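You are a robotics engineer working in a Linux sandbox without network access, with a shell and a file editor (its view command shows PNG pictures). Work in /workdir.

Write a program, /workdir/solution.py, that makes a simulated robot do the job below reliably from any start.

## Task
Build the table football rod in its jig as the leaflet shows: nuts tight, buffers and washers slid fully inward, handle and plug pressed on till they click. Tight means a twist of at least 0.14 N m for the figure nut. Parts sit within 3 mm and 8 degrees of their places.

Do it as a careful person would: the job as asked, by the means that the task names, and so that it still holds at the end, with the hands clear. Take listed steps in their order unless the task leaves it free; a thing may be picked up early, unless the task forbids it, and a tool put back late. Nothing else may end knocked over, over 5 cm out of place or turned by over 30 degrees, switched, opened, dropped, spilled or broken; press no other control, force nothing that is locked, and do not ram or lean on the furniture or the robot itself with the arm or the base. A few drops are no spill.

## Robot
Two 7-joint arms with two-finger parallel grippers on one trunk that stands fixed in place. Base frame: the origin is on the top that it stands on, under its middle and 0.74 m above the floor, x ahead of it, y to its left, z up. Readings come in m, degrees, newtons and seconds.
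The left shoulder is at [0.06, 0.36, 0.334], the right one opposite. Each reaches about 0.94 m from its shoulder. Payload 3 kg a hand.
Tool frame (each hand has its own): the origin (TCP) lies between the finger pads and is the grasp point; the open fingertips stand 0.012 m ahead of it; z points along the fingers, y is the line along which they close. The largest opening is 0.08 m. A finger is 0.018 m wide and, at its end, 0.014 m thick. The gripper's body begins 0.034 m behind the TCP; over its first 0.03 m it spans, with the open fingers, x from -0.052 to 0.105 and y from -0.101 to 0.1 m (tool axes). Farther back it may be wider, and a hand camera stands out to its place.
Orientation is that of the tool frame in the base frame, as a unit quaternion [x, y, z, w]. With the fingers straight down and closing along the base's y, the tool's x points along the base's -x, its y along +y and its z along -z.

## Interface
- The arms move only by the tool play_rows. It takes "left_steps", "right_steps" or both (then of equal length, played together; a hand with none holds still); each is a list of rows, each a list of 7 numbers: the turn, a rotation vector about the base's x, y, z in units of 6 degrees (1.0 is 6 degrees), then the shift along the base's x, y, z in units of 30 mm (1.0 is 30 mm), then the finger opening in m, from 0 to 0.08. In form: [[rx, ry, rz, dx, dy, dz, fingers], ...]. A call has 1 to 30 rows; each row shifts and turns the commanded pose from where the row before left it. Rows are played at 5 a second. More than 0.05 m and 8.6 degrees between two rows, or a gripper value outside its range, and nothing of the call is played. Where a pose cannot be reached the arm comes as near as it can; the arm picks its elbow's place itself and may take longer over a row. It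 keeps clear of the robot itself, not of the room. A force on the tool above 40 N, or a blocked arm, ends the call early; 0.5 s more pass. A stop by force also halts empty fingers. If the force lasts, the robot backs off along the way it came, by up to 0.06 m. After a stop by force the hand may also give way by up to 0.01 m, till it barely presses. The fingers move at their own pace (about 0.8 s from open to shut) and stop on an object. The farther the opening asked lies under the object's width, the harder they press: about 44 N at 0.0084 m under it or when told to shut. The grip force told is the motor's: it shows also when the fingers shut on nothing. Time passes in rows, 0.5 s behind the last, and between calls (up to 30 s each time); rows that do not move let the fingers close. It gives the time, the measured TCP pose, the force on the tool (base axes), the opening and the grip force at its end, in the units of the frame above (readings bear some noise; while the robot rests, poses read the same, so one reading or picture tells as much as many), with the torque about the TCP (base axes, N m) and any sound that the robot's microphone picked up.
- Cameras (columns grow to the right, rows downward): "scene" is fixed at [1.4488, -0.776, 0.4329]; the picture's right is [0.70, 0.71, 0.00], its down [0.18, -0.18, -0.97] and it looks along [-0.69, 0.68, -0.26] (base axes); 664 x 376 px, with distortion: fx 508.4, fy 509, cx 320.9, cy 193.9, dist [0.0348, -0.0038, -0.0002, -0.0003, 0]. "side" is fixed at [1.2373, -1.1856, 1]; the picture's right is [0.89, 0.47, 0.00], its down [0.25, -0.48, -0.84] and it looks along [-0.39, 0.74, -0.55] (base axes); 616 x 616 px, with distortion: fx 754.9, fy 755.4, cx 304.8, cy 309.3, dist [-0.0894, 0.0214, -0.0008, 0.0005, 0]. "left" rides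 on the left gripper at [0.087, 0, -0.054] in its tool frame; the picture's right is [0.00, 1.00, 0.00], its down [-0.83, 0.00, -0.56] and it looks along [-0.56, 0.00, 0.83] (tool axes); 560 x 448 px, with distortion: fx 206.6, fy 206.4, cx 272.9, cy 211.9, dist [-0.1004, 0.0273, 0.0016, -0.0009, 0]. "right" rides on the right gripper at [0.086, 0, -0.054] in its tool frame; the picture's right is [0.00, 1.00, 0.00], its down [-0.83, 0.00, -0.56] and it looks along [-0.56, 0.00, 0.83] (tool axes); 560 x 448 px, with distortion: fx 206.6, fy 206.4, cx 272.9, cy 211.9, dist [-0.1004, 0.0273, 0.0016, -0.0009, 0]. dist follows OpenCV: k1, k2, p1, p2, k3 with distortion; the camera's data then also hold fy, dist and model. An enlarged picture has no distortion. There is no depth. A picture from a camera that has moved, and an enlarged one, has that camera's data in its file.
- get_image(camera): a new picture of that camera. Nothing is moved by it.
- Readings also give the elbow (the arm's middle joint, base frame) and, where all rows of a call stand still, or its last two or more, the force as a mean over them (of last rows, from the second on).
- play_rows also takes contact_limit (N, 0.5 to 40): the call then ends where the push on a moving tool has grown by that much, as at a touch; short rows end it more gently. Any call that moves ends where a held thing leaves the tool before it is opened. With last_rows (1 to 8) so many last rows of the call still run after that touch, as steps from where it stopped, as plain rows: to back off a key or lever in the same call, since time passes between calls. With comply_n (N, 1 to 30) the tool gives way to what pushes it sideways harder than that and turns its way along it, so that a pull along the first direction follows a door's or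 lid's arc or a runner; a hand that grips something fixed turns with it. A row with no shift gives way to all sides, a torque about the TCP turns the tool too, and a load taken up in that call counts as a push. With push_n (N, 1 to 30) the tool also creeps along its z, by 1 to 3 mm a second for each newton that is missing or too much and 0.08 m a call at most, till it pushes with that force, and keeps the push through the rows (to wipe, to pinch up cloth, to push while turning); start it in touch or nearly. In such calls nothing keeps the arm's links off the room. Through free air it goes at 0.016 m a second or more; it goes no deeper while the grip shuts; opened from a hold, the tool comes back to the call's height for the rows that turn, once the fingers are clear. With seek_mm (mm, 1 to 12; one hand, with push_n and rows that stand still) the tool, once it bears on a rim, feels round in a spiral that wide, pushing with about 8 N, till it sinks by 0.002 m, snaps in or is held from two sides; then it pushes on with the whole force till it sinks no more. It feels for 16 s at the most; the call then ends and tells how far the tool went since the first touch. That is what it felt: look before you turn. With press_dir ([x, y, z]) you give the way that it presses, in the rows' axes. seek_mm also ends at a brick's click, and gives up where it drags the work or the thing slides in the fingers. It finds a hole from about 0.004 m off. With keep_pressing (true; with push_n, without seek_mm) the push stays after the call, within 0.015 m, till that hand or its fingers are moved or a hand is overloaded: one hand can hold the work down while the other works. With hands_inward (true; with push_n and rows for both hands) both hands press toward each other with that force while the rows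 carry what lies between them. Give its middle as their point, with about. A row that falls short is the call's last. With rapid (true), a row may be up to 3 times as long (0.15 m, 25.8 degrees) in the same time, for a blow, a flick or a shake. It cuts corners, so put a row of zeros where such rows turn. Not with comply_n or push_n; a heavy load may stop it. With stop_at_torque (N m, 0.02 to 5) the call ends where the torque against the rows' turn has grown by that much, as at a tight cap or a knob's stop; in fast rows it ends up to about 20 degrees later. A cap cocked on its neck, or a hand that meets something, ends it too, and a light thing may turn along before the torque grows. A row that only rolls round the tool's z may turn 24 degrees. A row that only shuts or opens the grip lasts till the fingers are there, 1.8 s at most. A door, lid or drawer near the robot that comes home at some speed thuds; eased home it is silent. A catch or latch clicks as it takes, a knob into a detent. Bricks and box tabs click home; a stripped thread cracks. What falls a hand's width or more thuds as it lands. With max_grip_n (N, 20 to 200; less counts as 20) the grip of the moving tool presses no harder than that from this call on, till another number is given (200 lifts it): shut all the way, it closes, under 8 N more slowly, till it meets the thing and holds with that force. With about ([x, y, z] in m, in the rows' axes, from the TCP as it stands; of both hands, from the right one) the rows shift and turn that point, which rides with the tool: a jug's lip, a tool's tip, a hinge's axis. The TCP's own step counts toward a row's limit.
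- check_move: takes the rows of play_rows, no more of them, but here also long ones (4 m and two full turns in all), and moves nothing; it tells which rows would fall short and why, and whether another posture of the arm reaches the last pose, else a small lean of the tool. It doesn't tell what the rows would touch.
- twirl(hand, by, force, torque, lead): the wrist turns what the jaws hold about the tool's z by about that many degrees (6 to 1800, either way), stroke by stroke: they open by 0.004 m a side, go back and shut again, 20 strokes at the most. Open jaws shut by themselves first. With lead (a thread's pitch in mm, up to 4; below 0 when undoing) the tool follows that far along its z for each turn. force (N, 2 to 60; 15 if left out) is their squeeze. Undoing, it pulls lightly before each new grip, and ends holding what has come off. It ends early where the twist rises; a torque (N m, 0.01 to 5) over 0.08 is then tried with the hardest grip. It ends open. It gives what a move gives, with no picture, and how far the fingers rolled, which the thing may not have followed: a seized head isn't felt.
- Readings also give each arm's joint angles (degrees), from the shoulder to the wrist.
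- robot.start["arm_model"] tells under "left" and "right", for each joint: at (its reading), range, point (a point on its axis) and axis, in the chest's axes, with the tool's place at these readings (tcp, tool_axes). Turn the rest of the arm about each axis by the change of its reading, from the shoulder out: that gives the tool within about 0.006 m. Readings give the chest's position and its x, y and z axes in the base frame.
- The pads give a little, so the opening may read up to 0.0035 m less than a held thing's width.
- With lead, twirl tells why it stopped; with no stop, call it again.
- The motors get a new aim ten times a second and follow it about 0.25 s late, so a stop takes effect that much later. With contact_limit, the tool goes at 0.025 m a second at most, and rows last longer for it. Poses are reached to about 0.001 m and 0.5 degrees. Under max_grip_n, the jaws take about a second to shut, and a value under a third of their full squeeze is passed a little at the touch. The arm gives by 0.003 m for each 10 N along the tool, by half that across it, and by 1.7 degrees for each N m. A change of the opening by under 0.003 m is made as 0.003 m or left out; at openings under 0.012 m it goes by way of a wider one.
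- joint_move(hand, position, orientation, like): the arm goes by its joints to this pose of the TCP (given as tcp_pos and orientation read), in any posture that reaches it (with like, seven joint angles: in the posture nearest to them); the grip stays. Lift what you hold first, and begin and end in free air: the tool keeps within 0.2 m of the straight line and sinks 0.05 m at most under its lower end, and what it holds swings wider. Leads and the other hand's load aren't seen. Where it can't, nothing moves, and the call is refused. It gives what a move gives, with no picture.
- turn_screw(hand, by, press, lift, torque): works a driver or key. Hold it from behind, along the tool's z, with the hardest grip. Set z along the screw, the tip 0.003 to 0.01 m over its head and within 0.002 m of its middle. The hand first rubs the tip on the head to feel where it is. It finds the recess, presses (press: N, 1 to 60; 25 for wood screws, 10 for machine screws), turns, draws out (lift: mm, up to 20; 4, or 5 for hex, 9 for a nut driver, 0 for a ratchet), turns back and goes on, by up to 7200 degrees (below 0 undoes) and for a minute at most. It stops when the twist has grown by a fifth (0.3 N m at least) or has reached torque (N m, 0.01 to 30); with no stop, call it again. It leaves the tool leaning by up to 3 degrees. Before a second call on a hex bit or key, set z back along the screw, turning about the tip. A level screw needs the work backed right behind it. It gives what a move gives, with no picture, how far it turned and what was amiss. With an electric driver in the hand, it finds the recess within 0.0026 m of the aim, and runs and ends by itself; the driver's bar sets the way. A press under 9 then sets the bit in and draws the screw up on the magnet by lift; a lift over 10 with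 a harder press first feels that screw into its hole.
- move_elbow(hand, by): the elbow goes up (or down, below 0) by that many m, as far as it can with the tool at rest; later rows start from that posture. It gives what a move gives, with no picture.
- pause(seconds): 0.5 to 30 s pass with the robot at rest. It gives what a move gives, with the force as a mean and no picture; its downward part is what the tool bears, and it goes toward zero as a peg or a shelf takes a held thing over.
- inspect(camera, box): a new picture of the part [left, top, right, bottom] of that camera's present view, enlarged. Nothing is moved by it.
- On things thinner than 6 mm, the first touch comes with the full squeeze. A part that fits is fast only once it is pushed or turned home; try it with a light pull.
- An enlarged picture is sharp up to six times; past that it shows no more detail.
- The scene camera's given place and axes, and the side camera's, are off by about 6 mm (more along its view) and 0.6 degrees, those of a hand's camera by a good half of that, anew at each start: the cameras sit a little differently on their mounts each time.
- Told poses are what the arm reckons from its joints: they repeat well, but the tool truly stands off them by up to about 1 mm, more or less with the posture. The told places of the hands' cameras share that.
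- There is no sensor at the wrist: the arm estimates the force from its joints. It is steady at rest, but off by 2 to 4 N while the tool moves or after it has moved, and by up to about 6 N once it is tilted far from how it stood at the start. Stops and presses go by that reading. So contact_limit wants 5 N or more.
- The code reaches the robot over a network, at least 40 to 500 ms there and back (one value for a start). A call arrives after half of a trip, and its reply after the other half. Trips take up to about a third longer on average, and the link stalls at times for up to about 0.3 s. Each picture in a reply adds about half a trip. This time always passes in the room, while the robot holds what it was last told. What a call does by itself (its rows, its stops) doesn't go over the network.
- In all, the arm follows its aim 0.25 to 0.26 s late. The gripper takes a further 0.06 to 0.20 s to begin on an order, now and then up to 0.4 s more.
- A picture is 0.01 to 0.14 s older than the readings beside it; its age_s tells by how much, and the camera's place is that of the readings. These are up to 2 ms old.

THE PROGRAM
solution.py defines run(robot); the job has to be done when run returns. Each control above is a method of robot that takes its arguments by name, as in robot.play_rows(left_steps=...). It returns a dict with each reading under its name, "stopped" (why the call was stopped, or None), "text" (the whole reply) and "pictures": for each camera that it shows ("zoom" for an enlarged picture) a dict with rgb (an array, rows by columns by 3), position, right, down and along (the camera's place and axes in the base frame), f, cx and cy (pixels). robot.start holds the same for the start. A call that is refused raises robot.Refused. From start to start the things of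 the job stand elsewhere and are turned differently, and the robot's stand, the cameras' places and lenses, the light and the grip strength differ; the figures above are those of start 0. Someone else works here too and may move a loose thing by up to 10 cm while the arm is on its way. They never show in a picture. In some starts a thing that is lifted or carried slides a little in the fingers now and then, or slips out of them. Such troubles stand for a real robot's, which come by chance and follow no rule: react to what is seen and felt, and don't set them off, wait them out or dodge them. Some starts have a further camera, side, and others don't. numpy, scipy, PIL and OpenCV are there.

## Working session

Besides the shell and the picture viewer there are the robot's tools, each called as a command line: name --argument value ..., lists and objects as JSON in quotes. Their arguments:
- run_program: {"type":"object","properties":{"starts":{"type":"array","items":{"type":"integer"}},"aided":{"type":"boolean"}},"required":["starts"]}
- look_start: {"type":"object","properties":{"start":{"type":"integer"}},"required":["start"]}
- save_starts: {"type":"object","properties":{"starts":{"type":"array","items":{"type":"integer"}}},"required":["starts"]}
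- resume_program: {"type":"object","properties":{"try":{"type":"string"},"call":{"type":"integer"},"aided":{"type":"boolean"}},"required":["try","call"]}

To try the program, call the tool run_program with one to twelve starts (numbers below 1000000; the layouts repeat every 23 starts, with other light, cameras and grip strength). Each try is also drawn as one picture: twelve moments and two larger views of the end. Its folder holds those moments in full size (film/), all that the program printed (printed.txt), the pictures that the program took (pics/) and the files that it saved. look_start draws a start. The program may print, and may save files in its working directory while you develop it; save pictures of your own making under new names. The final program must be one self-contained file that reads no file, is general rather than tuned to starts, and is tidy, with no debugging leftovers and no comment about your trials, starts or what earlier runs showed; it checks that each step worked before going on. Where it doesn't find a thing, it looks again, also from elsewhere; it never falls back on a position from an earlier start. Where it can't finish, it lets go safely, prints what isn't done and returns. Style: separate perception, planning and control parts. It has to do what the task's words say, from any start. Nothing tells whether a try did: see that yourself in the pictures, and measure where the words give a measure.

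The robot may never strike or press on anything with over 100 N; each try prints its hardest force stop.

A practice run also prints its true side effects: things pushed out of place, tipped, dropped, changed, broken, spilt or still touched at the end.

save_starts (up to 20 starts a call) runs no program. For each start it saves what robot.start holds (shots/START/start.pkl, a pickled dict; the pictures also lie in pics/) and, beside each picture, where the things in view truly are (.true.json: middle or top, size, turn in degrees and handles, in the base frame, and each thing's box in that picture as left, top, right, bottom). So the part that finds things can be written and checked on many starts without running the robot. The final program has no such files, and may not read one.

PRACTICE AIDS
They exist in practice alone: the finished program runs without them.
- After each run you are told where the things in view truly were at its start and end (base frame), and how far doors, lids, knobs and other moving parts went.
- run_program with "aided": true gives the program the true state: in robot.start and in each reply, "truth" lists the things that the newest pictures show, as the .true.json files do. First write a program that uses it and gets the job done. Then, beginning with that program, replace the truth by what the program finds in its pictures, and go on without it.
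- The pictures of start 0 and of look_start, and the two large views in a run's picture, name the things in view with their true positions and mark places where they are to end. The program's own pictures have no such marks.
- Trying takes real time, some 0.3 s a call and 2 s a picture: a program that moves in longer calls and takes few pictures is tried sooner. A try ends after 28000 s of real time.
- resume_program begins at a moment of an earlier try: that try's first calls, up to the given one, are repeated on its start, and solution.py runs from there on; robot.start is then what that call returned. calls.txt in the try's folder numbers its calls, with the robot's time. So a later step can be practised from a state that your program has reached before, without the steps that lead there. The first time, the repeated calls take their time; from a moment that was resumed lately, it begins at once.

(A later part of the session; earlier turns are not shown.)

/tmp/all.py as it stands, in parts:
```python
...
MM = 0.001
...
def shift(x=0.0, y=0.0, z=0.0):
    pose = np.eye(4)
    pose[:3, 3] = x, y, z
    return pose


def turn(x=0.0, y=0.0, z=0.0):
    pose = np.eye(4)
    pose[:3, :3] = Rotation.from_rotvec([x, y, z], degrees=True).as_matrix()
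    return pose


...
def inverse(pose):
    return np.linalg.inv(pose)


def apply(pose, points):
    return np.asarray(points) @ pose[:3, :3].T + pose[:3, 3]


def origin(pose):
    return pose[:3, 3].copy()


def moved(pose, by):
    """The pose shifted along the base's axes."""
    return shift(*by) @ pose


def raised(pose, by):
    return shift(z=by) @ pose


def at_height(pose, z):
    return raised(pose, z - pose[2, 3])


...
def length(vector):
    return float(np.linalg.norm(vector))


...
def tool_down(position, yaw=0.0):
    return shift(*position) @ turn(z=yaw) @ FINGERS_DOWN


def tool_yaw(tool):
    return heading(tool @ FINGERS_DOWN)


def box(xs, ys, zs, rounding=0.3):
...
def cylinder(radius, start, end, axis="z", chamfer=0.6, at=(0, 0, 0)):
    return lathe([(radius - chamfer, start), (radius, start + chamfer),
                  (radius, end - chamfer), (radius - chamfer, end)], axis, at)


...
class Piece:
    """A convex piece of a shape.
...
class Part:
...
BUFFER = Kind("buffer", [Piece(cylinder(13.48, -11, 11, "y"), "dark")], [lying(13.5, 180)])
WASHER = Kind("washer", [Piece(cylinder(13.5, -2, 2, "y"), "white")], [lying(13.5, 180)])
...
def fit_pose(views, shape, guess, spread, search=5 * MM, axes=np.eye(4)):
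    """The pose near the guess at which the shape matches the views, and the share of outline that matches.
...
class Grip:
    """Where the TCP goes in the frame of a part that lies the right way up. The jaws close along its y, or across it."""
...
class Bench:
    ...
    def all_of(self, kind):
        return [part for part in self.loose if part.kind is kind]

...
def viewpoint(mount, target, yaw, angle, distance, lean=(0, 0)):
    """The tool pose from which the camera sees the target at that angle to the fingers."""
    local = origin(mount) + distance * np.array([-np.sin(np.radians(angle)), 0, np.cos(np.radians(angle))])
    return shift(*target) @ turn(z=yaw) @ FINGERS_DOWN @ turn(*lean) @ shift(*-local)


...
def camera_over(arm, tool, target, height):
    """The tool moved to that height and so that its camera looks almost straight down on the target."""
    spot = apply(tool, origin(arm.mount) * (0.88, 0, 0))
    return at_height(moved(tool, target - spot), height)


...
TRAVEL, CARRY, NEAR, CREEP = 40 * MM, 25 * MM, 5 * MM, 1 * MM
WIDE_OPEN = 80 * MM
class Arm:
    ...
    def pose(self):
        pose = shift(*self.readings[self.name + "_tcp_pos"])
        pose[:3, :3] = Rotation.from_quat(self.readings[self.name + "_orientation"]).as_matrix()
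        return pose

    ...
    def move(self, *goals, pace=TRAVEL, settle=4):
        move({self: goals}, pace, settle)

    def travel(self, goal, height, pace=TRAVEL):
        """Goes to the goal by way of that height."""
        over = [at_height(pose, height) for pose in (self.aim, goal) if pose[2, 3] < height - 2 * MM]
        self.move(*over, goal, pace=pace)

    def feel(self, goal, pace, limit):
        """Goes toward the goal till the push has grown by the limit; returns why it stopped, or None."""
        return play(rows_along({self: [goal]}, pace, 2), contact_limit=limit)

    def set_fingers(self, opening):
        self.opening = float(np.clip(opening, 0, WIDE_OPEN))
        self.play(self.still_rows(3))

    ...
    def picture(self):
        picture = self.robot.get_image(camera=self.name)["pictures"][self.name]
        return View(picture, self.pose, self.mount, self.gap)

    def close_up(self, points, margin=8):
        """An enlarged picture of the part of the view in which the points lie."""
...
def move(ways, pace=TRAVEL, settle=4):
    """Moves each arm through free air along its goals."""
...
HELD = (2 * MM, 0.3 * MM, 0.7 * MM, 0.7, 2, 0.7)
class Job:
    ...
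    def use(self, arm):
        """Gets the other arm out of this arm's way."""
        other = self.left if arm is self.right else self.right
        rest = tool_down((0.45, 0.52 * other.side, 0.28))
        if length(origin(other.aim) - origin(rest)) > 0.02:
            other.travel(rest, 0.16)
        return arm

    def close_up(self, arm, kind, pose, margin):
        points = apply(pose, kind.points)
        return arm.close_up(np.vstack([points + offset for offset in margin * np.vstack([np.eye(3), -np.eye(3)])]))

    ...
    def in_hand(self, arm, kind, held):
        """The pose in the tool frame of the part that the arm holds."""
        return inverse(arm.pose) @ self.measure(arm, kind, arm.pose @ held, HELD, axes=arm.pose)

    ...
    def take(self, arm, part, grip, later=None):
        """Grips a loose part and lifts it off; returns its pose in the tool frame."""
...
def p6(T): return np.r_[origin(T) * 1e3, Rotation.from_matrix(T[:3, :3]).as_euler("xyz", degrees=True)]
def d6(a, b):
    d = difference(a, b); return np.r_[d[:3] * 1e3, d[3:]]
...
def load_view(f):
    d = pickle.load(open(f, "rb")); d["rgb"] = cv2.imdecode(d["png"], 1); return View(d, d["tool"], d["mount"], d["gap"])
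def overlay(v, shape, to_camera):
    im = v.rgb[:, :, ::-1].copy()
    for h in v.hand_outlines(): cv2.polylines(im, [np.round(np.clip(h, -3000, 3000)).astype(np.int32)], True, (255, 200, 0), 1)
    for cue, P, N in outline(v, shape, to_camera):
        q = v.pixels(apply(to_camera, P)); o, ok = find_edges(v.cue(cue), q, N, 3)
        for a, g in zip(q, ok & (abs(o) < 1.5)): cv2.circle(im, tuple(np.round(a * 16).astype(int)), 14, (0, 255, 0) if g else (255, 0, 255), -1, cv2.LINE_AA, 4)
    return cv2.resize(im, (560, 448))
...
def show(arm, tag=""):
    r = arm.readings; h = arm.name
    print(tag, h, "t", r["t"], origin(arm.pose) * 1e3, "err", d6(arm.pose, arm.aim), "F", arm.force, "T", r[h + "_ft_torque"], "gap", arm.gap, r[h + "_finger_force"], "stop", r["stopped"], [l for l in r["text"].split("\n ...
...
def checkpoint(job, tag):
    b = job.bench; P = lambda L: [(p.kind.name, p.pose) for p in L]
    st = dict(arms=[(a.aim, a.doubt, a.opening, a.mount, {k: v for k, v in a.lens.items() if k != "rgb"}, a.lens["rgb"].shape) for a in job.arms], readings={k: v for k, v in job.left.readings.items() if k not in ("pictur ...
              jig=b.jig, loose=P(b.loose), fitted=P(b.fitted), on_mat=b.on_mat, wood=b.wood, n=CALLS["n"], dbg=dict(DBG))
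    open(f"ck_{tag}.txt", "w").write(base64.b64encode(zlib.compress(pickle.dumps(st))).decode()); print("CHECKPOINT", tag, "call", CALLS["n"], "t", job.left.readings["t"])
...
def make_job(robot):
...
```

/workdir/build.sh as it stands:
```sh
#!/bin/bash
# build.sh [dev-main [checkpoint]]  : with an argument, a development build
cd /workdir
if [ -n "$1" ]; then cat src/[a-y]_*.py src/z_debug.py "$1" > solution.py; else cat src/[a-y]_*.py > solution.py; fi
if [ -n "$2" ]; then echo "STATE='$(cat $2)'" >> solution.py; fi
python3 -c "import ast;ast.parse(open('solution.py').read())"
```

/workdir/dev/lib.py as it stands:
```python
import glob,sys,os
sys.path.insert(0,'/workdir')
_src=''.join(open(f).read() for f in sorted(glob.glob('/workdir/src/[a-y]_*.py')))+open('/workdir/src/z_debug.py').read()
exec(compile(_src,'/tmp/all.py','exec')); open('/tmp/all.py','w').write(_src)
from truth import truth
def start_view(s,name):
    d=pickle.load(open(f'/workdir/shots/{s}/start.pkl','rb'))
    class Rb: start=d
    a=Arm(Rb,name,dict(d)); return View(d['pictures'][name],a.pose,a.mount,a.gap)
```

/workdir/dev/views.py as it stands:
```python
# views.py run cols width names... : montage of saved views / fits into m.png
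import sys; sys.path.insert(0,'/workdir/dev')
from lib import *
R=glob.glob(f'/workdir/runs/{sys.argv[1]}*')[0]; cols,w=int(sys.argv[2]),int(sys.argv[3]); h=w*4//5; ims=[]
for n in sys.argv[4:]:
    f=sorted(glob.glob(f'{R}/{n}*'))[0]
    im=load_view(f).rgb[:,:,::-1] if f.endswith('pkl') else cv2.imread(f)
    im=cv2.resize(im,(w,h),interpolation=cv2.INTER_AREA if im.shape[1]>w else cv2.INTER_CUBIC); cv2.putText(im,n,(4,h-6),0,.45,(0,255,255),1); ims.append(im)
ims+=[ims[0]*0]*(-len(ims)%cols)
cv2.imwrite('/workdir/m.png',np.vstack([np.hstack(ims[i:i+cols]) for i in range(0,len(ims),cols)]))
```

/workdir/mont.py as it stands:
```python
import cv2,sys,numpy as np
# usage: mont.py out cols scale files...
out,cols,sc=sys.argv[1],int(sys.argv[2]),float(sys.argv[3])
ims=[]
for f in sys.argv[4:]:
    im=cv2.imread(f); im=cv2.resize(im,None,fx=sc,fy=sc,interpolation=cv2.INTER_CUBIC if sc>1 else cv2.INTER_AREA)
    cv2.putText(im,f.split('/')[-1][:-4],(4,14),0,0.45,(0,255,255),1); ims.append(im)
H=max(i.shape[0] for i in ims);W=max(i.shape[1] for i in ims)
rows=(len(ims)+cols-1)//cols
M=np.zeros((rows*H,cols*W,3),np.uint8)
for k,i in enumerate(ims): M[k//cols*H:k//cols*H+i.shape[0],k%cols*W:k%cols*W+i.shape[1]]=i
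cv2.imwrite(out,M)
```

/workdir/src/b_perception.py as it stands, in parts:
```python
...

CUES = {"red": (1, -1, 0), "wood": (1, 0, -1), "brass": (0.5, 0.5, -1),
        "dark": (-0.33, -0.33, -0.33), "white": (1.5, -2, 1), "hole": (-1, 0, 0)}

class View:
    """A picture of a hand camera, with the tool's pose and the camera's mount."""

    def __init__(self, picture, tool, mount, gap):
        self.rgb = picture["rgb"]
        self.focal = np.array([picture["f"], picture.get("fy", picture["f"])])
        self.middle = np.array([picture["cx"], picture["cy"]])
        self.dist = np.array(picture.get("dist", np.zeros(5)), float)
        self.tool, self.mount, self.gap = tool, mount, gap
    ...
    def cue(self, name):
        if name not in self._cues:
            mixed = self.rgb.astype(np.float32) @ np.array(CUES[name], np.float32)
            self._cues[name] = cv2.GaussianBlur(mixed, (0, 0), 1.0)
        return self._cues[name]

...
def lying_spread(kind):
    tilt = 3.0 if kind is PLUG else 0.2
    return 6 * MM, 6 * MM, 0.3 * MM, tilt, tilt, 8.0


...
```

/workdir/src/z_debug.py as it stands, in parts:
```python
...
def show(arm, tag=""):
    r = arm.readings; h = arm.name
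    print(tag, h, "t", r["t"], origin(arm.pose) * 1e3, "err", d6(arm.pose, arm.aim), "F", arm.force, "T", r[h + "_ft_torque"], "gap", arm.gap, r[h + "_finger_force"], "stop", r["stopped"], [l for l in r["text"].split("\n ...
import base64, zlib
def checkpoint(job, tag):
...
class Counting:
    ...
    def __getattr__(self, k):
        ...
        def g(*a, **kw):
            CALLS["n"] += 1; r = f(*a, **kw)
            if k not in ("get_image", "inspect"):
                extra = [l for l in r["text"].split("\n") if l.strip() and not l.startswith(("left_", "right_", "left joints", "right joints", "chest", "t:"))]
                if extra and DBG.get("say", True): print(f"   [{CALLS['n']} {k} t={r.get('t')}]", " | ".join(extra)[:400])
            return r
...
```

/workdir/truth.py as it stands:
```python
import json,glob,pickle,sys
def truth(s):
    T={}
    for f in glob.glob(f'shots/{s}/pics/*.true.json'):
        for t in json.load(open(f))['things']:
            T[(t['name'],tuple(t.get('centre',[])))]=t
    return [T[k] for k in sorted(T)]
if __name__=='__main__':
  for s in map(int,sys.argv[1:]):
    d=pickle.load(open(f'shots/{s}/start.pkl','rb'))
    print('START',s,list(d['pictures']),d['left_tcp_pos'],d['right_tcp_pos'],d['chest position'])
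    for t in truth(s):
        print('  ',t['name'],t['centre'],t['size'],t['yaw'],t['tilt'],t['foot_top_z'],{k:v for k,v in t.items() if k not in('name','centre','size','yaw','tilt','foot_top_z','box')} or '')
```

resume_program --try "025_start2" --call 209

```text
start 2: the program ran to its end; ended at 572 s after 18 calls; force stops 0; side effects: fr buffer0 is still touched; picture: runs/026_start2/film.png
truly, at the start (base frame, m): figure back middle [0.62, -0.225, 0.028], turned 90.0 degrees; figure front middle [0.392, 0.295, 0.016], turned 11.0 degrees; figure back middle [0.62, -0.155, 0.028], turned 90.0 degrees; figure front middle [0.657, 0.286, 0.016], turned 139.0 degrees; figure back middle [0.62, -0.085, 0.028], turned 90.0 degrees; figure front middle [0.516, 0.288, 0.016], turned 8.0 degrees; football rod middle [0.361, 0.065, 0.035], turned 180.0 degrees; rod buffer middle [0.651, -0.315, 0.022], turned 180.0 degrees; rod washer middle [0.578, -0.315, 0.022], turned 0.0 degrees; rod buffer middle [0.581, 0.445, 0.022], turned 180.0 degrees; rod washer middle [0.578, 0.375, 0.022], turned 0.0 degrees; figure nut middle [0.66, 0.01, 0.014], turned 90.0 degrees; figure nut middle [0.66, 0.06, 0.014], turned 90.0 degrees; figure nut middle [0.66, 0.11, 0.014], turned 90.0 degrees; rod handle middle [0.651, 0.43, 0.025], turned 180.0 degrees; handle plug middle [0.596, 0.081, 0.022], turned -124.0 degrees
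truly, at the end (base frame, m): figure back middle [0.473, -0.155, 0.06], turned 90.0 degrees; figure front middle [0.404, 0.295, 0.016], turned 12.0 degrees; figure back middle [0.473, -0.005, 0.06], turned 89.0 degrees; figure front middle [0.473, 0.146, 0.062], turned 92.0 degrees; figure back middle [0.473, 0.145, 0.06], turned 89.0 degrees; figure front middle [0.517, 0.288, 0.016], turned 8.0 degrees; football rod middle [0.455, 0.051, 0.055], turned -1.0 degrees; rod buffer middle [0.455, -0.254, 0.056], turned 170.0 degrees; rod washer middle [0.578, -0.315, 0.022], turned 0.0 degrees; rod buffer middle [0.581, 0.445, 0.022], turned 180.0 degrees; rod washer middle [0.578, 0.375, 0.022], turned 0.0 degrees; figure nut middle [0.66, 0.01, 0.014], turned 90.0 degrees; figure nut middle [0.66, 0.06, 0.014], turned 90.0 degrees; figure nut middle [0.455, 0.145, 0.074], turned 74.0 degrees; rod handle middle [0.651, 0.43, 0.025], turned 180.0 degrees; handle plug middle [0.596, 0.081, 0.022], turned -133.0 degrees
 right t 546.5 [ 651.1 -315.3   26.6] err [-0.06 -0.1  -0.09  0.   -0.    0.05] F [-0.1 -0.2 -0.2] T [0.05, 0.04, 0.12] gap 0.0251 7.0 stop None []
 right t 549.1 [ 651.7 -315.3   41.9] err [ 0.47 -0.09  0.18  0.   -0.    0.05] F [-0.5 -0.3 -0.4] T [0.03, -0.07, -0.08] gap 0.0251 6.9 stop None []
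[ 454.99 -283.8    59.13  180.     -0.    -89.92] [  -0.04   -0.02    3.91 -180.      0.    -89.93]
seat [ 0.68  0.11  0.03  0.   -0.    0.01] 0.375
held [ -0.13  -0.01   4.29 178.5    0.   -89.95]
[ 455.67 -283.88   59.53 -180.      1.5   -89.94]
 right t 557.8 [ 455.8 -283.9   59. ] err [ 0.07 -0.06 -0.47 -0.18  0.14 -0.2 ] F [-1.   0.1  0.7] T [0.08, -0.03, 0.1] gap 0.0251 6.2 stop None []
CHECKPOINT buffer call 219 t 557.8
 right t 561.6 [ 455.6 -276.3   59. ] err [-0.03 -0.46 -0.57 -0.21  0.16 -0.23] F [-0.5 -0.9  0.1] T [0.14, -0.06, 0.07] gap 0.0251 6.3 stop None []
 right t 564.1 [ 456.1 -272.8   59.4] err [ 0.47  0.04 -0.17 -0.04 -0.16  0.09] F [-0.3 -0.2  0.2] T [0.14, 0.01, 0.17] gap 0.0249 6.4 stop None []
 right t 566.9 [ 456.  -267.9   59.7] err [ 0.37 -0.06  0.13 -0.04 -0.16  0.09] F [-1.2 -1.  -0.3] T [0.19, -0.15, 0.12] gap 0.0249 7.1 stop None []
 right t 571.6 [ 455.5 -254.1   59.9] err [-0.13 -0.26  0.33 -0.13 -0.08  0.1 ] F [ 0.4 -1.7 -0.1] T [0.16, 0.1, 0.12] gap 0.026 9.9 stop None []
CHECKPOINT bufferon call 227 t 571.6
```

```bash
cd /workdir; ls runs/026*; python3 dev/views.py 026 3 440 fit001 fit002 v004 v005 v007 v008
```

```text
calls.txt
ck_buffer.txt
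ck_bufferon.txt
film
film.png
fit001.jpg
fit002.jpg
pics
printed.txt
solution.py
v001_right_full.pkl
v002_right_zoom.pkl
v003_right_zoom.pkl
v004_right_full.pkl
v005_right_zoom.pkl
v006_right_zoom.pkl
v007_right_zoom.pkl
v008_right_zoom.pkl
v009_right_zoom.pkl
```

View /workdir/m.png

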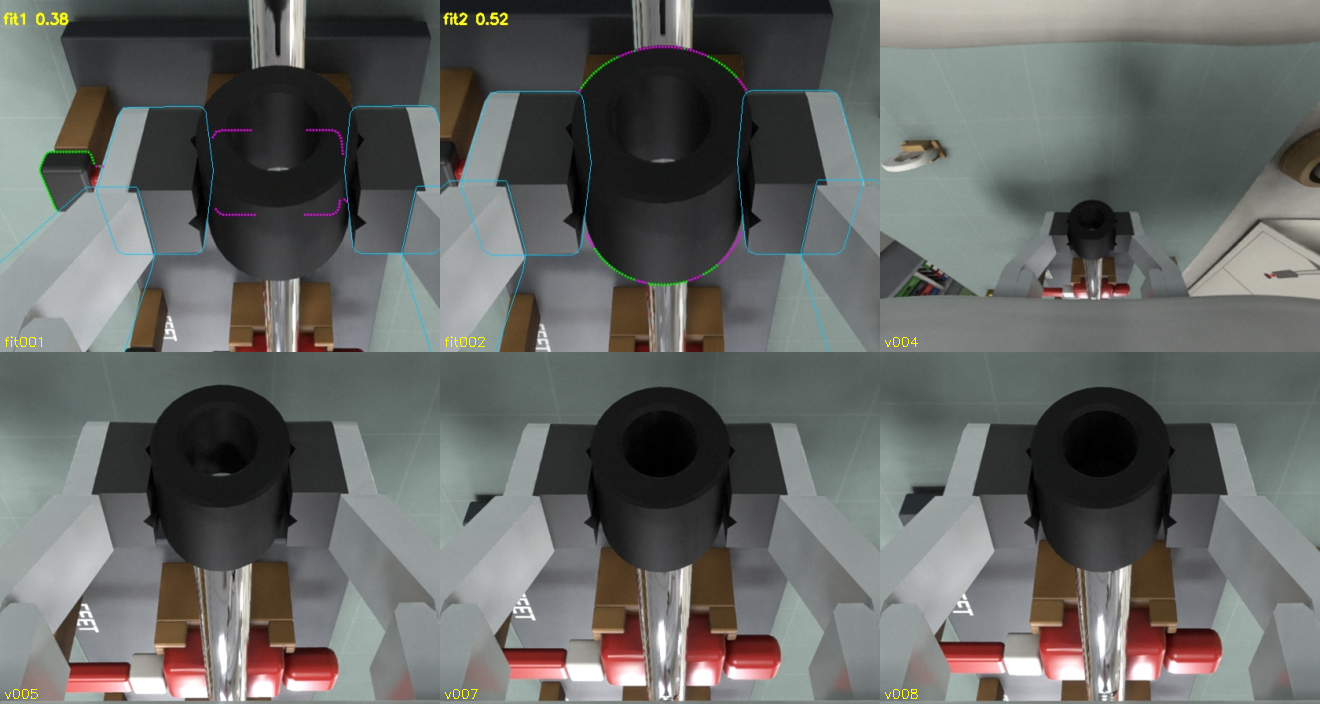

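```bash
cd /workdir && cat > dev/t9.py <<'E'
def through(r,l,roll=0):
    d=(l-r)/length(l-r)
    return shift(*(l+r)/2)@turn(z=np.degrees(np.arctan2(-d[0],d[1])))@turn(x=np.degrees(np.arcsin(d[2])))@turn(y=roll)
def push_home(j,arm,rod,behind,home):
    yaw=tool_yaw(arm.aim)
    def at(y): return tool_down(apply(rod,(0,y,3*MM)),yaw)
    arm.set_fingers(36*MM); arm.move(at(behind-.009-.008),pace=NEAR); arm.set_fingers(17.5*MM)
    for y in (home-.009-.005,home-.009,home-.009+.002):
        st=arm.feel(at(y),2*MM,6); show(arm)
        if st: break
    arm.move(at(home-.02),pace=NEAR); arm.opening=36*MM; arm.move(raised(arm.aim,.05),pace=2*NEAR)
def run(robot):
    j=make_job(robot); b=j.bench
    arm=j.right; rod=moved(through(origin(b.seat(0)),origin(b.seat(2))),(.0005,0,0))
    arm.feel(moved(arm.aim,(0,.045,0)),4*MM,7); show(arm)
    push_home(j,arm,rod,arm.aim[1,3]-rod[1,3]-.011,-.165-.022)
    seat=rod@shift(y=-.176)
    arm.travel(camera_over(arm,arm.aim,origin(seat),b.clear_height),b.clear_height); arm.picture()
    v=j.close_up(arm,BUFFER,seat,8*MM); p,s=fit_pose([v],BUFFER.shape+[Piece(cylinder(7,-40,40,'y'))],seat,(MM,5*MM,.3*MM,1,.1,1)); print('buffer',d6(p,seat),s)
    b.fitted.append(Part(BUFFER,seat))
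    part=min(b.all_of(WASHER),key=lambda p:p.pose[1,3])
    held=j.take(arm,part,Grip((0,0,5),27*MM,True)); print('held',p6(held)); show(arm)
    tool=rod@shift(y=-.260-.002-.008)@inverse(held)
    arm.move(at_height(arm.aim,b.clear_height),pace=CARRY)
    held=j.in_hand(arm,WASHER,held); print('held',p6(held))
    tool=rod@shift(y=-.260-.002-.008)@inverse(held); print(p6(tool))
    arm.travel(tool,b.clear_height,CARRY); show(arm)
    j.close_up(arm,WASHER,arm.pose@held@shift(y=.01),.014)
    checkpoint(j,'washer')
    for off in ((0,0),(1,0),(0,1),(0,-1),(1.6,0),(0,1.6),(0,-1.6),(0,2.3)):
        t=moved(tool,(off[0]*MM,.004,off[1]*MM)); arm.move(t,pace=NEAR)
        st=arm.feel(moved(t,(0,.012,0)),MM,6); print(off,d6(arm.pose,t),arm.force,arm.gap,bool(st))
        arm.move(t,pace=2*MM); print('   held',p6(j.in_hand(arm,WASHER,held)))
E
./build.sh dev/t9.py runs/026_start2/ck_bufferon.txt
```

```text
(no output)
```

resume_program --try "026_start2" --call 227

```text
start 2: the program crashed; ended at 612 s after 19 calls; force stops 0; side effects: fr washer0 is still touched; picture: runs/027_start2/film.png
truly, at the start (base frame, m): figure back middle [0.62, -0.225, 0.028], turned 90.0 degrees; figure front middle [0.392, 0.295, 0.016], turned 11.0 degrees; figure back middle [0.62, -0.155, 0.028], turned 90.0 degrees; figure front middle [0.657, 0.286, 0.016], turned 139.0 degrees; figure back middle [0.62, -0.085, 0.028], turned 90.0 degrees; figure front middle [0.516, 0.288, 0.016], turned 8.0 degrees; football rod middle [0.361, 0.065, 0.035], turned 180.0 degrees; rod buffer middle [0.651, -0.315, 0.022], turned 180.0 degrees; rod washer middle [0.578, -0.315, 0.022], turned 0.0 degrees; rod buffer middle [0.581, 0.445, 0.022], turned 180.0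 degrees; rod washer middle [0.578, 0.375, 0.022], turned 0.0 degrees; figure nut middle [0.66, 0.01, 0.014], turned 90.0 degrees; figure nut middle [0.66, 0.06, 0.014], turned 90.0 degrees; figure nut middle [0.66, 0.11, 0.014], turned 90.0 degrees; rod handle middle [0.651, 0.43, 0.025], turned 180.0 degrees; handle plug middle [0.596, 0.081, 0.022], turned -124.0 degrees
truly, at the end (base frame, m): figure back middle [0.473, -0.155, 0.06], turned 90.0 degrees; figure front middle [0.404, 0.295, 0.016], turned 12.0 degrees; figure back middle [0.473, -0.005, 0.06], turned 90.0 degrees; figure front middle [0.473, 0.146, 0.062], turned 92.0 degrees; figure back middle [0.473, 0.145, 0.06], turned 90.0 degrees; figure front middle [0.517, 0.288, 0.016], turned 8.0 degrees; football rod middle [0.455, 0.051, 0.055], turned 0.0 degrees; rod buffer middle [0.456, -0.184, 0.054], turned -177.0 degrees; rod washer middle [0.579, -0.315, 0.107], turned 0.0 degrees; rod buffer middle [0.581, 0.445, 0.022], turned 180.0 degrees; rod washer middle [0.578, 0.375, 0.022], turned 0.0 degrees; figure nut middle [0.66, 0.01, 0.014], turned 90.0 degrees; figure nut middle [0.66, 0.06, 0.014], turned 90.0 degrees; figure nut middle [0.455, 0.145, 0.074], turned 75.0 degrees; rod handle middle [0.651, 0.43, 0.025], turned 180.0 degrees; handle plug middle [0.596, 0.081, 0.022], turned -134.0 degrees
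 right t 575.8 [ 456.  -209.5   59.1] err [ 0.37 -0.66 -0.47  0.04 -0.08  0.1 ] F [ 0.1 -0.3 -0.3] T [0.11, 0.09, 0.15] gap 0.026 9.5 stop None []
 right t 586.4 [ 455.6 -205.9   58.8] err [ 0.06 -0.19  0.61  0.16 -0.    0.09] F [-1.3 -1.  -0.2] T [0.2, -0.02, 0.18] gap 0.018 0.1 stop None []
   [233 play_rows t=588.0] stopped in row 4 (right hand): the force on the tool changed by as much as was asked; the commanded pose now lies on the row's line, as far along as the tool got
 right t 588.0 [ 455.6 -204.3   58.9] err [ 0.  0.  0. -0.  0. -0.] F [-1.2 -1.4 -1. ] T [0.09, -0.03, 0.2] gap 0.018 0.1 stop stopped in row 4 (right hand): the force on the tool changed by as much as was asked; the commanded pose now lies on the row's line, as far along as the tool got ["stopped in row 4 (right hand): the force on the tool changed by as much as was asked; the commanded pose now lies on the row's line, as far along as the tool got"]
buffer [ 0.15 -3.59 -0.27 -0.05  0.    0.14] 0.8116883116883117
held [  -0.     -0.      5.   -179.99    0.    -90.  ]
 right t 608.7 [ 579.1 -314.9   42.5] err [ 0.48  0.15 -0.24  0.32 -0.16  0.14] F [-0.3  0.1  0.9] T [0.09, 0.02, 0.17] gap 0.0255 24.0 stop None []
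Traceback (most recent call last):
  File "solution.py", line 1140, in run
    held=j.in_hand(arm,WASHER,held); print('held',p6(held))
  File "solution.py", line 945, in in_hand
    return inverse(arm.pose) @ self.measure(arm, kind, arm.pose @ held, HELD, axes=arm.pose)
                               ~~~~~~~~~~~~^^^^^^^^^^^^^^^^^^^^^^^^^^^^^^^^^^^^^^^^^^^^^^^^^
  File "solution.py", line 940, in measure
    raise Trouble(f"the {kind.name} is not where it was expected")
<run_path>.Trouble: the washer is not where it was expected
```

```bash
cd /workdir; ls runs/027*
```

```text
calls.txt
film
film.png
fit001.jpg
fit002.jpg
fit003.jpg
pics
printed.txt
solution.py
v001_right_full.pkl
v002_right_zoom.pkl
v003_right_zoom.pkl
v004_right_zoom.pkl
```

```bash
cd /workdir; python3 dev/views.py 027 2 560 v001 fit001 fit002 fit003
```

```text
(no output)
```

View /workdir/m.png

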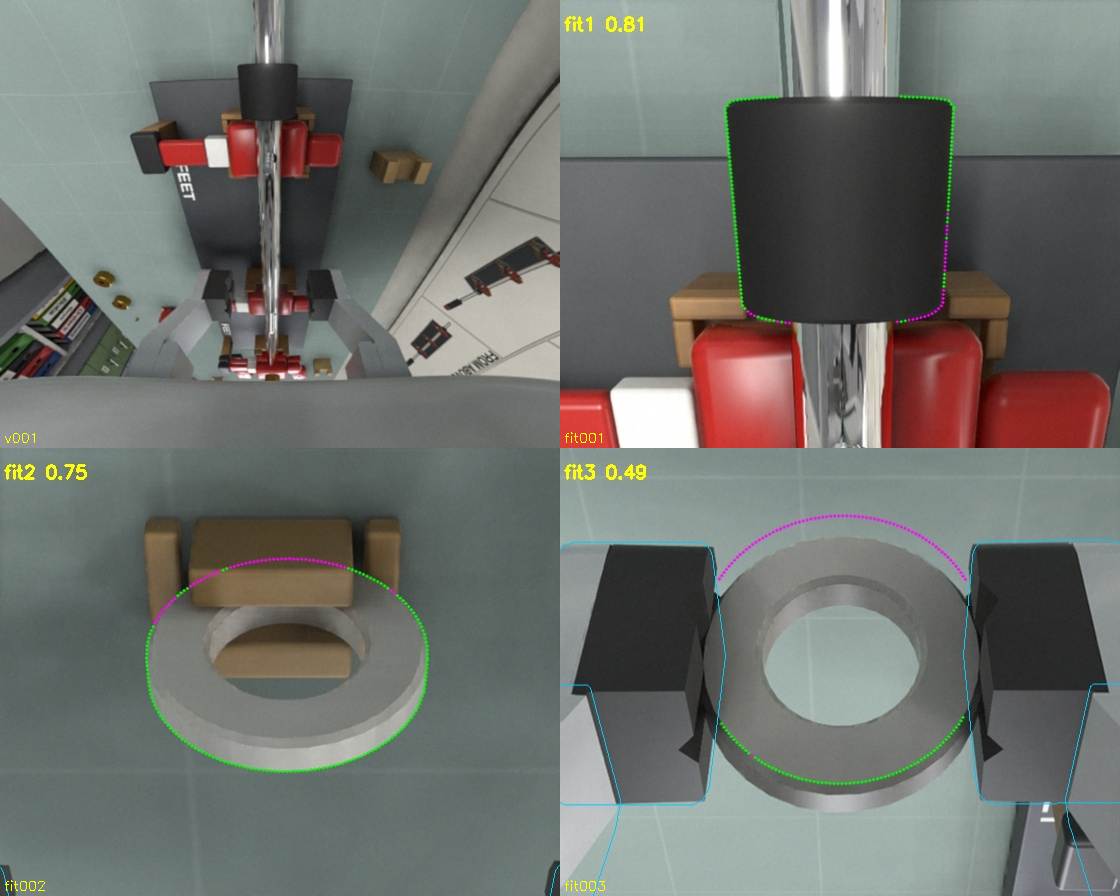

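```bash
cd /workdir && python3 - <<'E'
p='src/b_perception.py'; s=open(p).read()
a=s.index('CUES = {'); b=s.index('class View')
s=s[:a]+'''# Each cue is higher on the thing that it names than on what lies around it.
CUES = {"red": lambda r, g, b: r - g,
        "wood": lambda r, g, b: r - b,
        "brass": lambda r, g, b: (r + g) / 2 - b,
        "dark": lambda r, g, b: -(r + g + b) / 3,
        "white": lambda r, g, b: 150 * np.log(r / g) + 45 * np.log(np.minimum(g, 100)),
        "hole": lambda r, g, b: -r}


'''+s[b:]
s=s.replace('''            mixed = self.rgb.astype(np.float32) @ np.array(CUES[name], np.float32)
''','''            mixed = CUES[name](*cv2.split(self.rgb.astype(np.float32) + 8))
''')
open(p,'w').write(s)
E
cat > dev/w.py <<'E'
from lib import *
os.chdir('/tmp'); ims=[]
v=load_view('/workdir/runs/027_start2/v004_right_zoom.pkl'); held=shift(z=.005)@turn(z=-90)@turn(x=180)
for sp in (HELD,(2*MM,.3*MM,.7*MM,.7,10,.7)):
    p,s=fit_pose([v],WASHER.shape,v.tool@held,sp,axes=v.tool); print(p6(inverse(v.tool)@p),s); ims.append(overlay(v,WASHER.shape,inverse(v.camera)@p))
v=load_view('/workdir/runs/027_start2/v003_right_zoom.pkl')
p,s=fit_pose([v],WASHER.shape,shift(.578,-.315,.0225),lying_spread(WASHER)); print(p6(p),s); ims.append(overlay(v,WASHER.shape,inverse(v.camera)@p))
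cv2.imwrite('/workdir/m.png',np.hstack(ims))
E
cd dev && python3 w.py
```

```text
[ -1.23  -0.06   4.13 178.38   0.   -89.88] 0.9726027397260274
[ -1.5   -0.08   4.3  177.81   0.01 -89.88] 0.9795918367346939
[ 578.63 -314.96   22.68   -0.01   -0.      0.03] 0.7091836734693877
```

View /workdir/m.png

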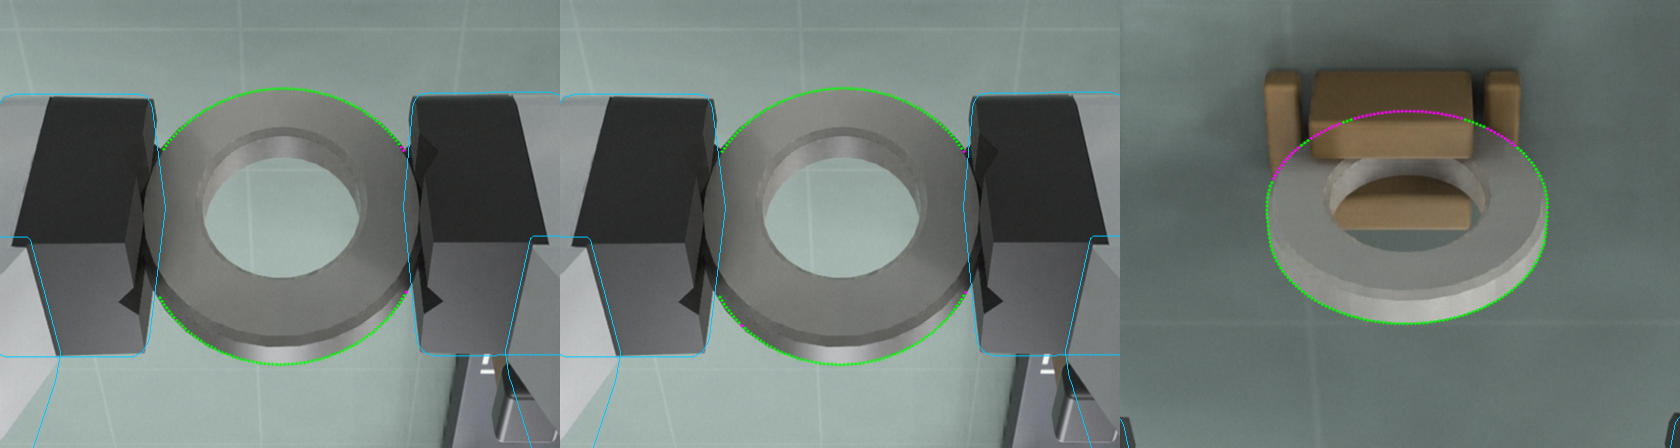

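```bash
cd /workdir && python3 - <<'E'
s=open('dev/t9.py').read()
s=s.replace('''    push_home(j,arm,rod,arm.aim[1,3]-rod[1,3]-.011,-.165-.022)
''','''    t=arm.aim.copy(); t[1,3]=-.188; t[2,3]=.0598; arm.feel(t,2*MM,7); show(arm)
    for d in (4,6,8,10):
        st=arm.feel(moved(t,(0,d*MM,0)),MM,7); show(arm)
        if st: break
    arm.set_fingers(36*MM); arm.move(raised(arm.aim,.05),pace=2*NEAR)
''')
open('dev/t9.py','w').write(s)
s=open('src/z_debug.py').read()
s=s.replace('''"stop", r["stopped"], [l for l in r["text"].split("\\n") if not l.startswith(("left", "right", "chest", "t:"))])''','''"STOP" if r["stopped"] else "")''')
s=s.replace('''" | ".join(extra)[:400])''','''" | ".join(extra).replace("the commanded pose now lies on the row's line, as far along as the tool got", "").replace("the force on the tool changed by as much as was asked", "touch")[:300])''')
open('src/z_debug.py','w').write(s)
E
./build.sh dev/t9.py runs/026_start2/ck_bufferon.txt
```

```text
(no output)
```

resume_program --try "026_start2" --call 227

```text
start 2: the program ran to its end; ended at 684 s after 53 calls; force stops 0; side effects: fr washer0 is still touched; picture: runs/028_start2/film.png
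truly, at the start (base frame, m): figure back middle [0.62, -0.225, 0.028], turned 90.0 degrees; figure front middle [0.392, 0.295, 0.016], turned 11.0 degrees; figure back middle [0.62, -0.155, 0.028], turned 90.0 degrees; figure front middle [0.657, 0.286, 0.016], turned 139.0 degrees; figure back middle [0.62, -0.085, 0.028], turned 90.0 degrees; figure front middle [0.516, 0.288, 0.016], turned 8.0 degrees; football rod middle [0.361, 0.065, 0.035], turned 180.0 degrees; rod buffer middle [0.651, -0.315, 0.022], turned 180.0 degrees; rod washer middle [0.578, -0.315, 0.022], turned 0.0 degrees; rod buffer middle [0.581, 0.445, 0.022], turned 180.0 degrees; rod washer middle [0.578, 0.375, 0.022], turned 0.0 degrees; figure nut middle [0.66, 0.01, 0.014], turned 90.0 degrees; figure nut middle [0.66, 0.06, 0.014], turned 90.0 degrees; figure nut middle [0.66, 0.11, 0.014], turned 90.0 degrees; rod handle middle [0.651, 0.43, 0.025], turned 180.0 degrees; handle plug middle [0.596, 0.081, 0.022], turned -124.0 degrees
truly, at the end (base frame, m): figure back middle [0.473, -0.154, 0.06], turned 90.0 degrees; figure front middle [0.404, 0.295, 0.016], turned 12.0 degrees; figure back middle [0.473, -0.004, 0.06], turned 90.0 degrees; figure front middle [0.473, 0.147, 0.062], turned 92.0 degrees; figure back middle [0.473, 0.146, 0.06], turned 90.0 degrees; figure front middle [0.517, 0.288, 0.016], turned 8.0 degrees; football rod middle [0.455, 0.052, 0.055], turned 0.0 degrees; rod buffer middle [0.455, -0.185, 0.054], turned -180.0 degrees; rod washer middle [0.455, -0.272, 0.058], turned -22.0 degrees; rod buffer middle [0.581, 0.445, 0.022], turned 180.0 degrees; rod washer middle [0.579, 0.375, 0.022], turned 0.0 degrees; figure nut middle [0.66, 0.01, 0.014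], turned 90.0 degrees; figure nut middle [0.66, 0.06, 0.014], turned 90.0 degrees; figure nut middle [0.455, 0.146, 0.074], turned 75.0 degrees; rod handle middle [0.651, 0.43, 0.025], turned 180.0 degrees; handle plug middle [0.596, 0.081, 0.022], turned -138.0 degrees
0.04, 0.11] gap 0.026 8.7 
 right t 579.2 [ 456.  -188.2   60. ] err [ 0.37 -0.16  0.23 -0.13 -0.08  0.1 ] F [-0.4 -0.3 -0.4] T [0.01, -0.14, 0.13] gap 0.026 9.9 
 right t 581.5 [ 455.9 -184.2   59.6] err [ 0.27 -0.16 -0.17  0.04 -0.08  0.1 ] F [-1.1  0.1 -0.1] T [-0.01, -0.14, 0.18] gap 0.026 9.6 
 right t 583.3 [ 456.1 -182.5   59.5] err [ 0.47 -0.46 -0.27 -0.13 -0.08 -0.07] F [-2.2 -2.7  0. ] T [-0.11, -0.24, 0.14] gap 0.026 9.3 
 right t 585.2 [ 456.1 -182.4   59.5] err [ 0.47 -2.36 -0.27 -0.29 -0.08 -0.07] F [-1.4 -6.4  1.4] T [-0.15, -0.26, 0.15] gap 0.026 9.3 
   [233 play_rows t=587.0] stopped in row 5 (right hand): touch; 
 right t 587.0 [ 456.  -182.3   59.3] err [0. 0. 0. 0. 0. 0.] F [-1.7 -0.7  0.2] T [-0.08, -0.22, 0.17] gap 0.026 10.0 STOP
buffer [ 0.82 -2.43 -0.26  0.31  0.   -0.08] 0.74
held [  -0.     -0.      5.   -179.99    0.    -90.  ]
 right t 607.1 [ 578.6 -314.5   42.3] err [ 0.14  0.47 -0.5   0.24 -0.08 -0.28] F [-0.5 -1.  -1.1] T [0.16, 0.15, -0.02] gap 0.0255 24.3 
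held [ -0.78  -0.08   4.93 178.71  -0.   -90.08]
[ 455.43 -275.65   60.13  180.      1.29  -90.07]
 right t 613.2 [ 455.5 -275.5   60.2] err [ 0.02  0.12  0.06 -0.06  0.19 -0.06] F [ 0.3 -0.9 -0.8] T [0.18, -0.01, 0.14] gap 0.0255 24.6 
CHECKPOINT washer call 248 t 613.2
(0, 0) [-0.13 12.05 -0.03 -0.08  0.24 -0.09] [ 0.   0.7 -0.9] 0.0255 False
   held [ -0.59  -0.09   4.73 178.16  -0.01 -90.12]
(1, 0) [-0.03 11.95  0.27  0.25 -0.08 -0.09] [-0.4 -1.3 -0.4] 0.0255 False
   held [ -0.54  -0.08   4.7  178.32  -0.01 -90.11]
   [258 play_rows t=637.0] stopped in row 10 (right hand): touch; 
(0, 1) [-0.13  6.35 -0.23  0.25 -0.08 -0.09] [0.1 0.1 0.9] 0.0255 True
   held [ -0.22  -0.09   4.51 176.81   0.01 -89.99]
(0, -1) [ 0.27 11.65 -0.13  0.33 -0.    0.24] [-0.3 -1.3  0.5] 0.0255 False
   held [ -0.16  -0.09   4.46 176.97  -0.   -90.02]
(1.6, 0) [-0.53 11.95 -0.13  0.01  0.32  0.24] [-1.6  0.2 -1.3] 0.0255 False
   held [ -0.22  -0.08   4.51 176.85  -0.01 -89.97]
   [270 play_rows t=663.6] stopped in row 11 (right hand): touch; 
(0, 1.6) [-0.23  6.95 -0.23  0.01 -0.    0.07] [-0.3 -0.5  0.2] 0.0255 True
   held [  0.81  -0.08   3.98 175.35   0.01 -89.92]
(0, -1.6) [-0.03 11.25  0.17  0.01 -0.    0.07] [-1.4  0.3  0.5] 0.0255 False
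   held [  0.62  -0.06   4.07 174.74  -0.   -89.96]
   [278 play_rows t=680.7] stopped in row 12 (right hand): touch; 
(0, 2.3) [ 0.27  6.85 -0.43 -0.16  0.    0.07] [ 0.3 -2.3  0.1] 0.0255 True
   held [  0.84  -0.07   3.98 175.37   0.01 -89.95]
```

```bash
cd /workdir; for r in runs/00[3-9]* runs/01[0-3]*; do echo $r $(ls $r/pics | wc -l) $(grep -c leaf $r/solution.py); done; grep -n -i "leaf" dev/*.py | head; ls pics | head
```

```text
runs/003_start0 16 0
runs/004_start1 20 1
runs/005_start0 22 0
runs/006_start0 152 0
runs/007_start0 50 0
runs/008_start0 8 0
runs/009_start0 8 0
runs/010_start0 8 0
runs/011_start0 8 0
runs/012_start0 8 0
runs/013_start0 64 2
```

```bash
cd /workdir; cat dev/e1.py | head -60; ls runs/003*/pics runs/004*/pics | head -80
```

```text
def run(robot):
    b=B(robot)
    t=time.time()
    r=b.go('right',[0.52,-0.15,0.2],yawR(0)); print(r['text'], list(r), list(r['pictures']),time.time()-t)
    r=robot.get_image(camera='right'); print(r['text'], list(r), list(r['pictures']),time.time()-t)
    r=b.go('left',[0.52,0.25,0.25],yawR(0)); b.show('left')
    r=robot.get_image(camera='left')
    r=b.go('right',[0.52,-0.12,0.12],yawR(0)); b.show('right')
    r=robot.get_image(camera='right')
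    r=robot.inspect(camera='right',box=[180,20,380,180]); print(r['text'],{k:v for k,v in r['pictures']['zoom'].items() if k!='rgb'},time.time()-t)
    r=b.go('right',[0.66,-0.155,0.10],yawR(0)); b.show('right')
    r=robot.get_image(camera='right')
    r=robot.inspect(camera='right',box=[180,20,380,180])
    r=robot.inspect(camera='right',box=[140,200,420,424])
    r=robot.check_move(right_steps=[[0,0,15,0,0,0,0.08]]); print(r['text'],list(r))
    r=robot.check_move(right_steps=[[0,0,-15,0,0,0,0.08]]); print(r['text'])
    r=robot.check_move(right_steps=[[0,0,30,0,0,0,0.08]]); print(r['text'])
    r=robot.check_move(right_steps=[[0,0,-29,0,0,0,0.08]]); print(r['text'])
runs/003_start0/pics:
000_left.json
000_left.png
000_right.json
000_right.png
000_scene.json
000_scene.png
000_side.json
000_side.png
001_zoom.json
001_zoom.png
002_zoom.json
002_zoom.png
003_zoom.json
003_zoom.png
004_zoom.json
004_zoom.png

runs/004_start1/pics:
000_left.json
000_left.png
000_right.json
000_right.png
000_scene.json
000_scene.png
000_side.json
000_side.png
001_zoom.json
001_zoom.png
002_zoom.json
002_zoom.png
003_zoom.json
003_zoom.png
004_zoom.json
004_zoom.png
005_zoom.json
005_zoom.png
006_zoom.json
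006_zoom.png
```

```bash
cd /workdir; cat > dev/t10.py <<'E'
def run(robot):
    j=make_job(robot); b=j.bench; arm=j.right
    arm.move(moved(arm.aim,(0,-.01,0)),pace=NEAR); arm.move(at_height(arm.aim,.16))
    # low side view of buffer and nest
    arm.move(viewpoint(arm.mount,(.455,-.175,.05),0,0,.13,(0,-0))); arm.close_up(box((435,475),(-200,-155),(35,60)))
    arm.move(viewpoint(arm.mount,(.455,-.175,.05),180,40,.16,(0,0))); arm.close_up(box((435,475),(-200,-155),(35,60)))
    # leaflet
    for y in (-.11,.0):
        arm.move(tool_down((.33,y,.17),180)@turn(y=0))
        arm.picture()
        for z,x in ((.03,.275),(.08,.245)):
            arm.close_up(box((x*1e3-15,x*1e3+15),(y*1e3-55,y*1e3+55),(z*1e3-20,z*1e3+20)))
E
./build.sh dev/t10.py runs/028_start2/ck_washer.txt; python3 mont.py m.png 3 0.9 runs/004*/pics/00[1-6]_zoom.png
```

```text
(no output)
```

View /workdir/m.png

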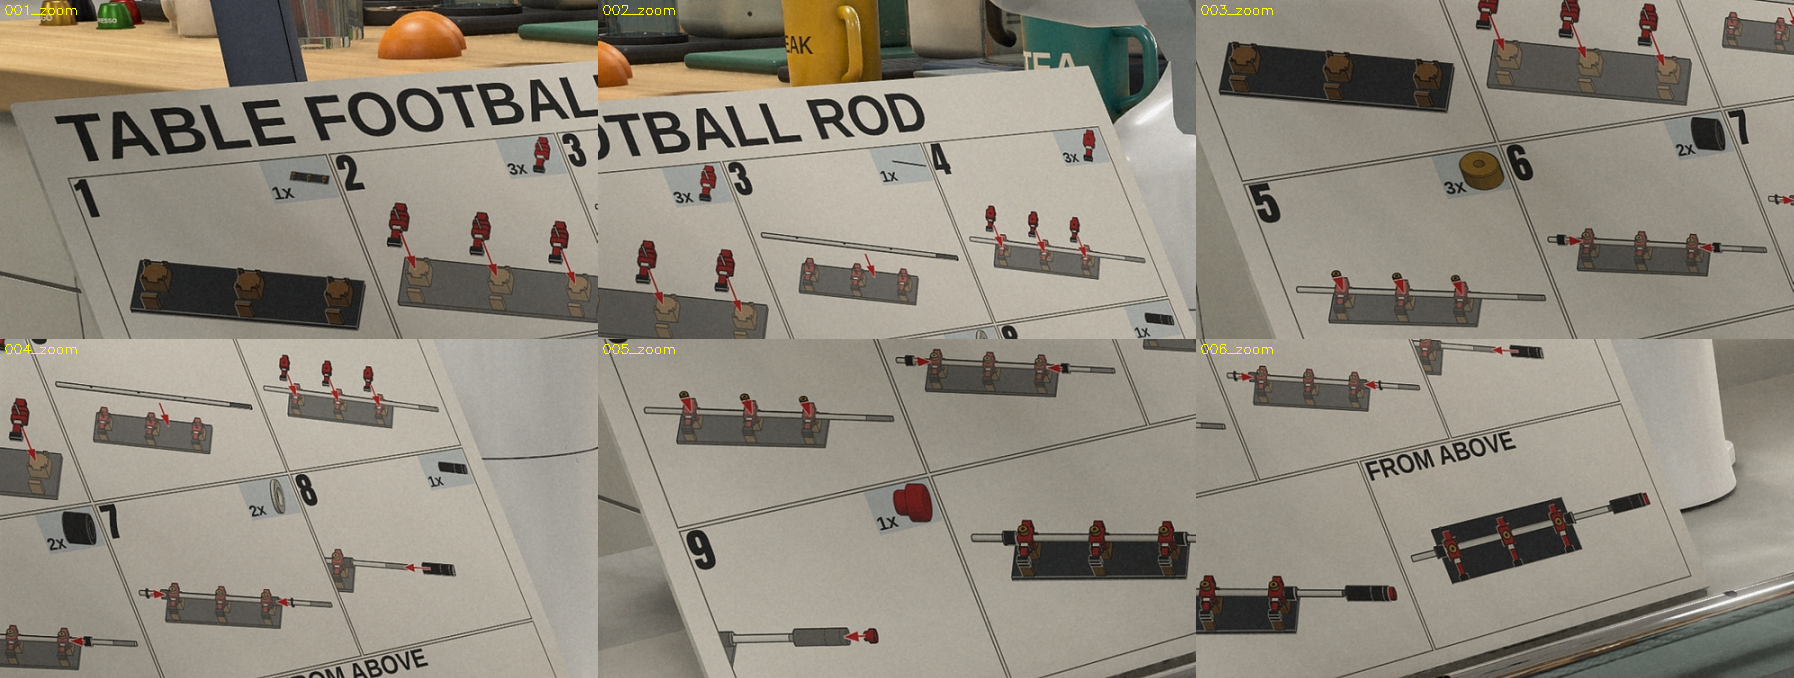

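```bash
cd /workdir; cat > dev/t10.py <<'E'
def run(robot):
    j=make_job(robot); b=j.bench; arm=j.right
    arm.move(moved(arm.aim,(0,-.01,0)),pace=NEAR); arm.move(at_height(arm.aim,.16))
    arm=j.use(j.left); arm.opening=WIDE_OPEN
    arm.travel(tool_down((.365,.135,.10),0),.18); arm.picture()
    for y in (105,135,165): arm.close_up(box((268,282),(y-22,y+22),(25,45)))
    arm.travel(viewpoint(arm.mount,(.455,-.175,.055),-90,0,.12),.16); arm.close_up(box((435,475),(-200,-155),(35,60)))
    arm.travel(viewpoint(arm.mount,(.455,-.175,.05),-180,55,.16),.16); arm.close_up(box((435,475),(-200,-155),(35,60)))
E
./build.sh dev/t10.py runs/028_start2/ck_washer.txt
```

```text
(no output)
```

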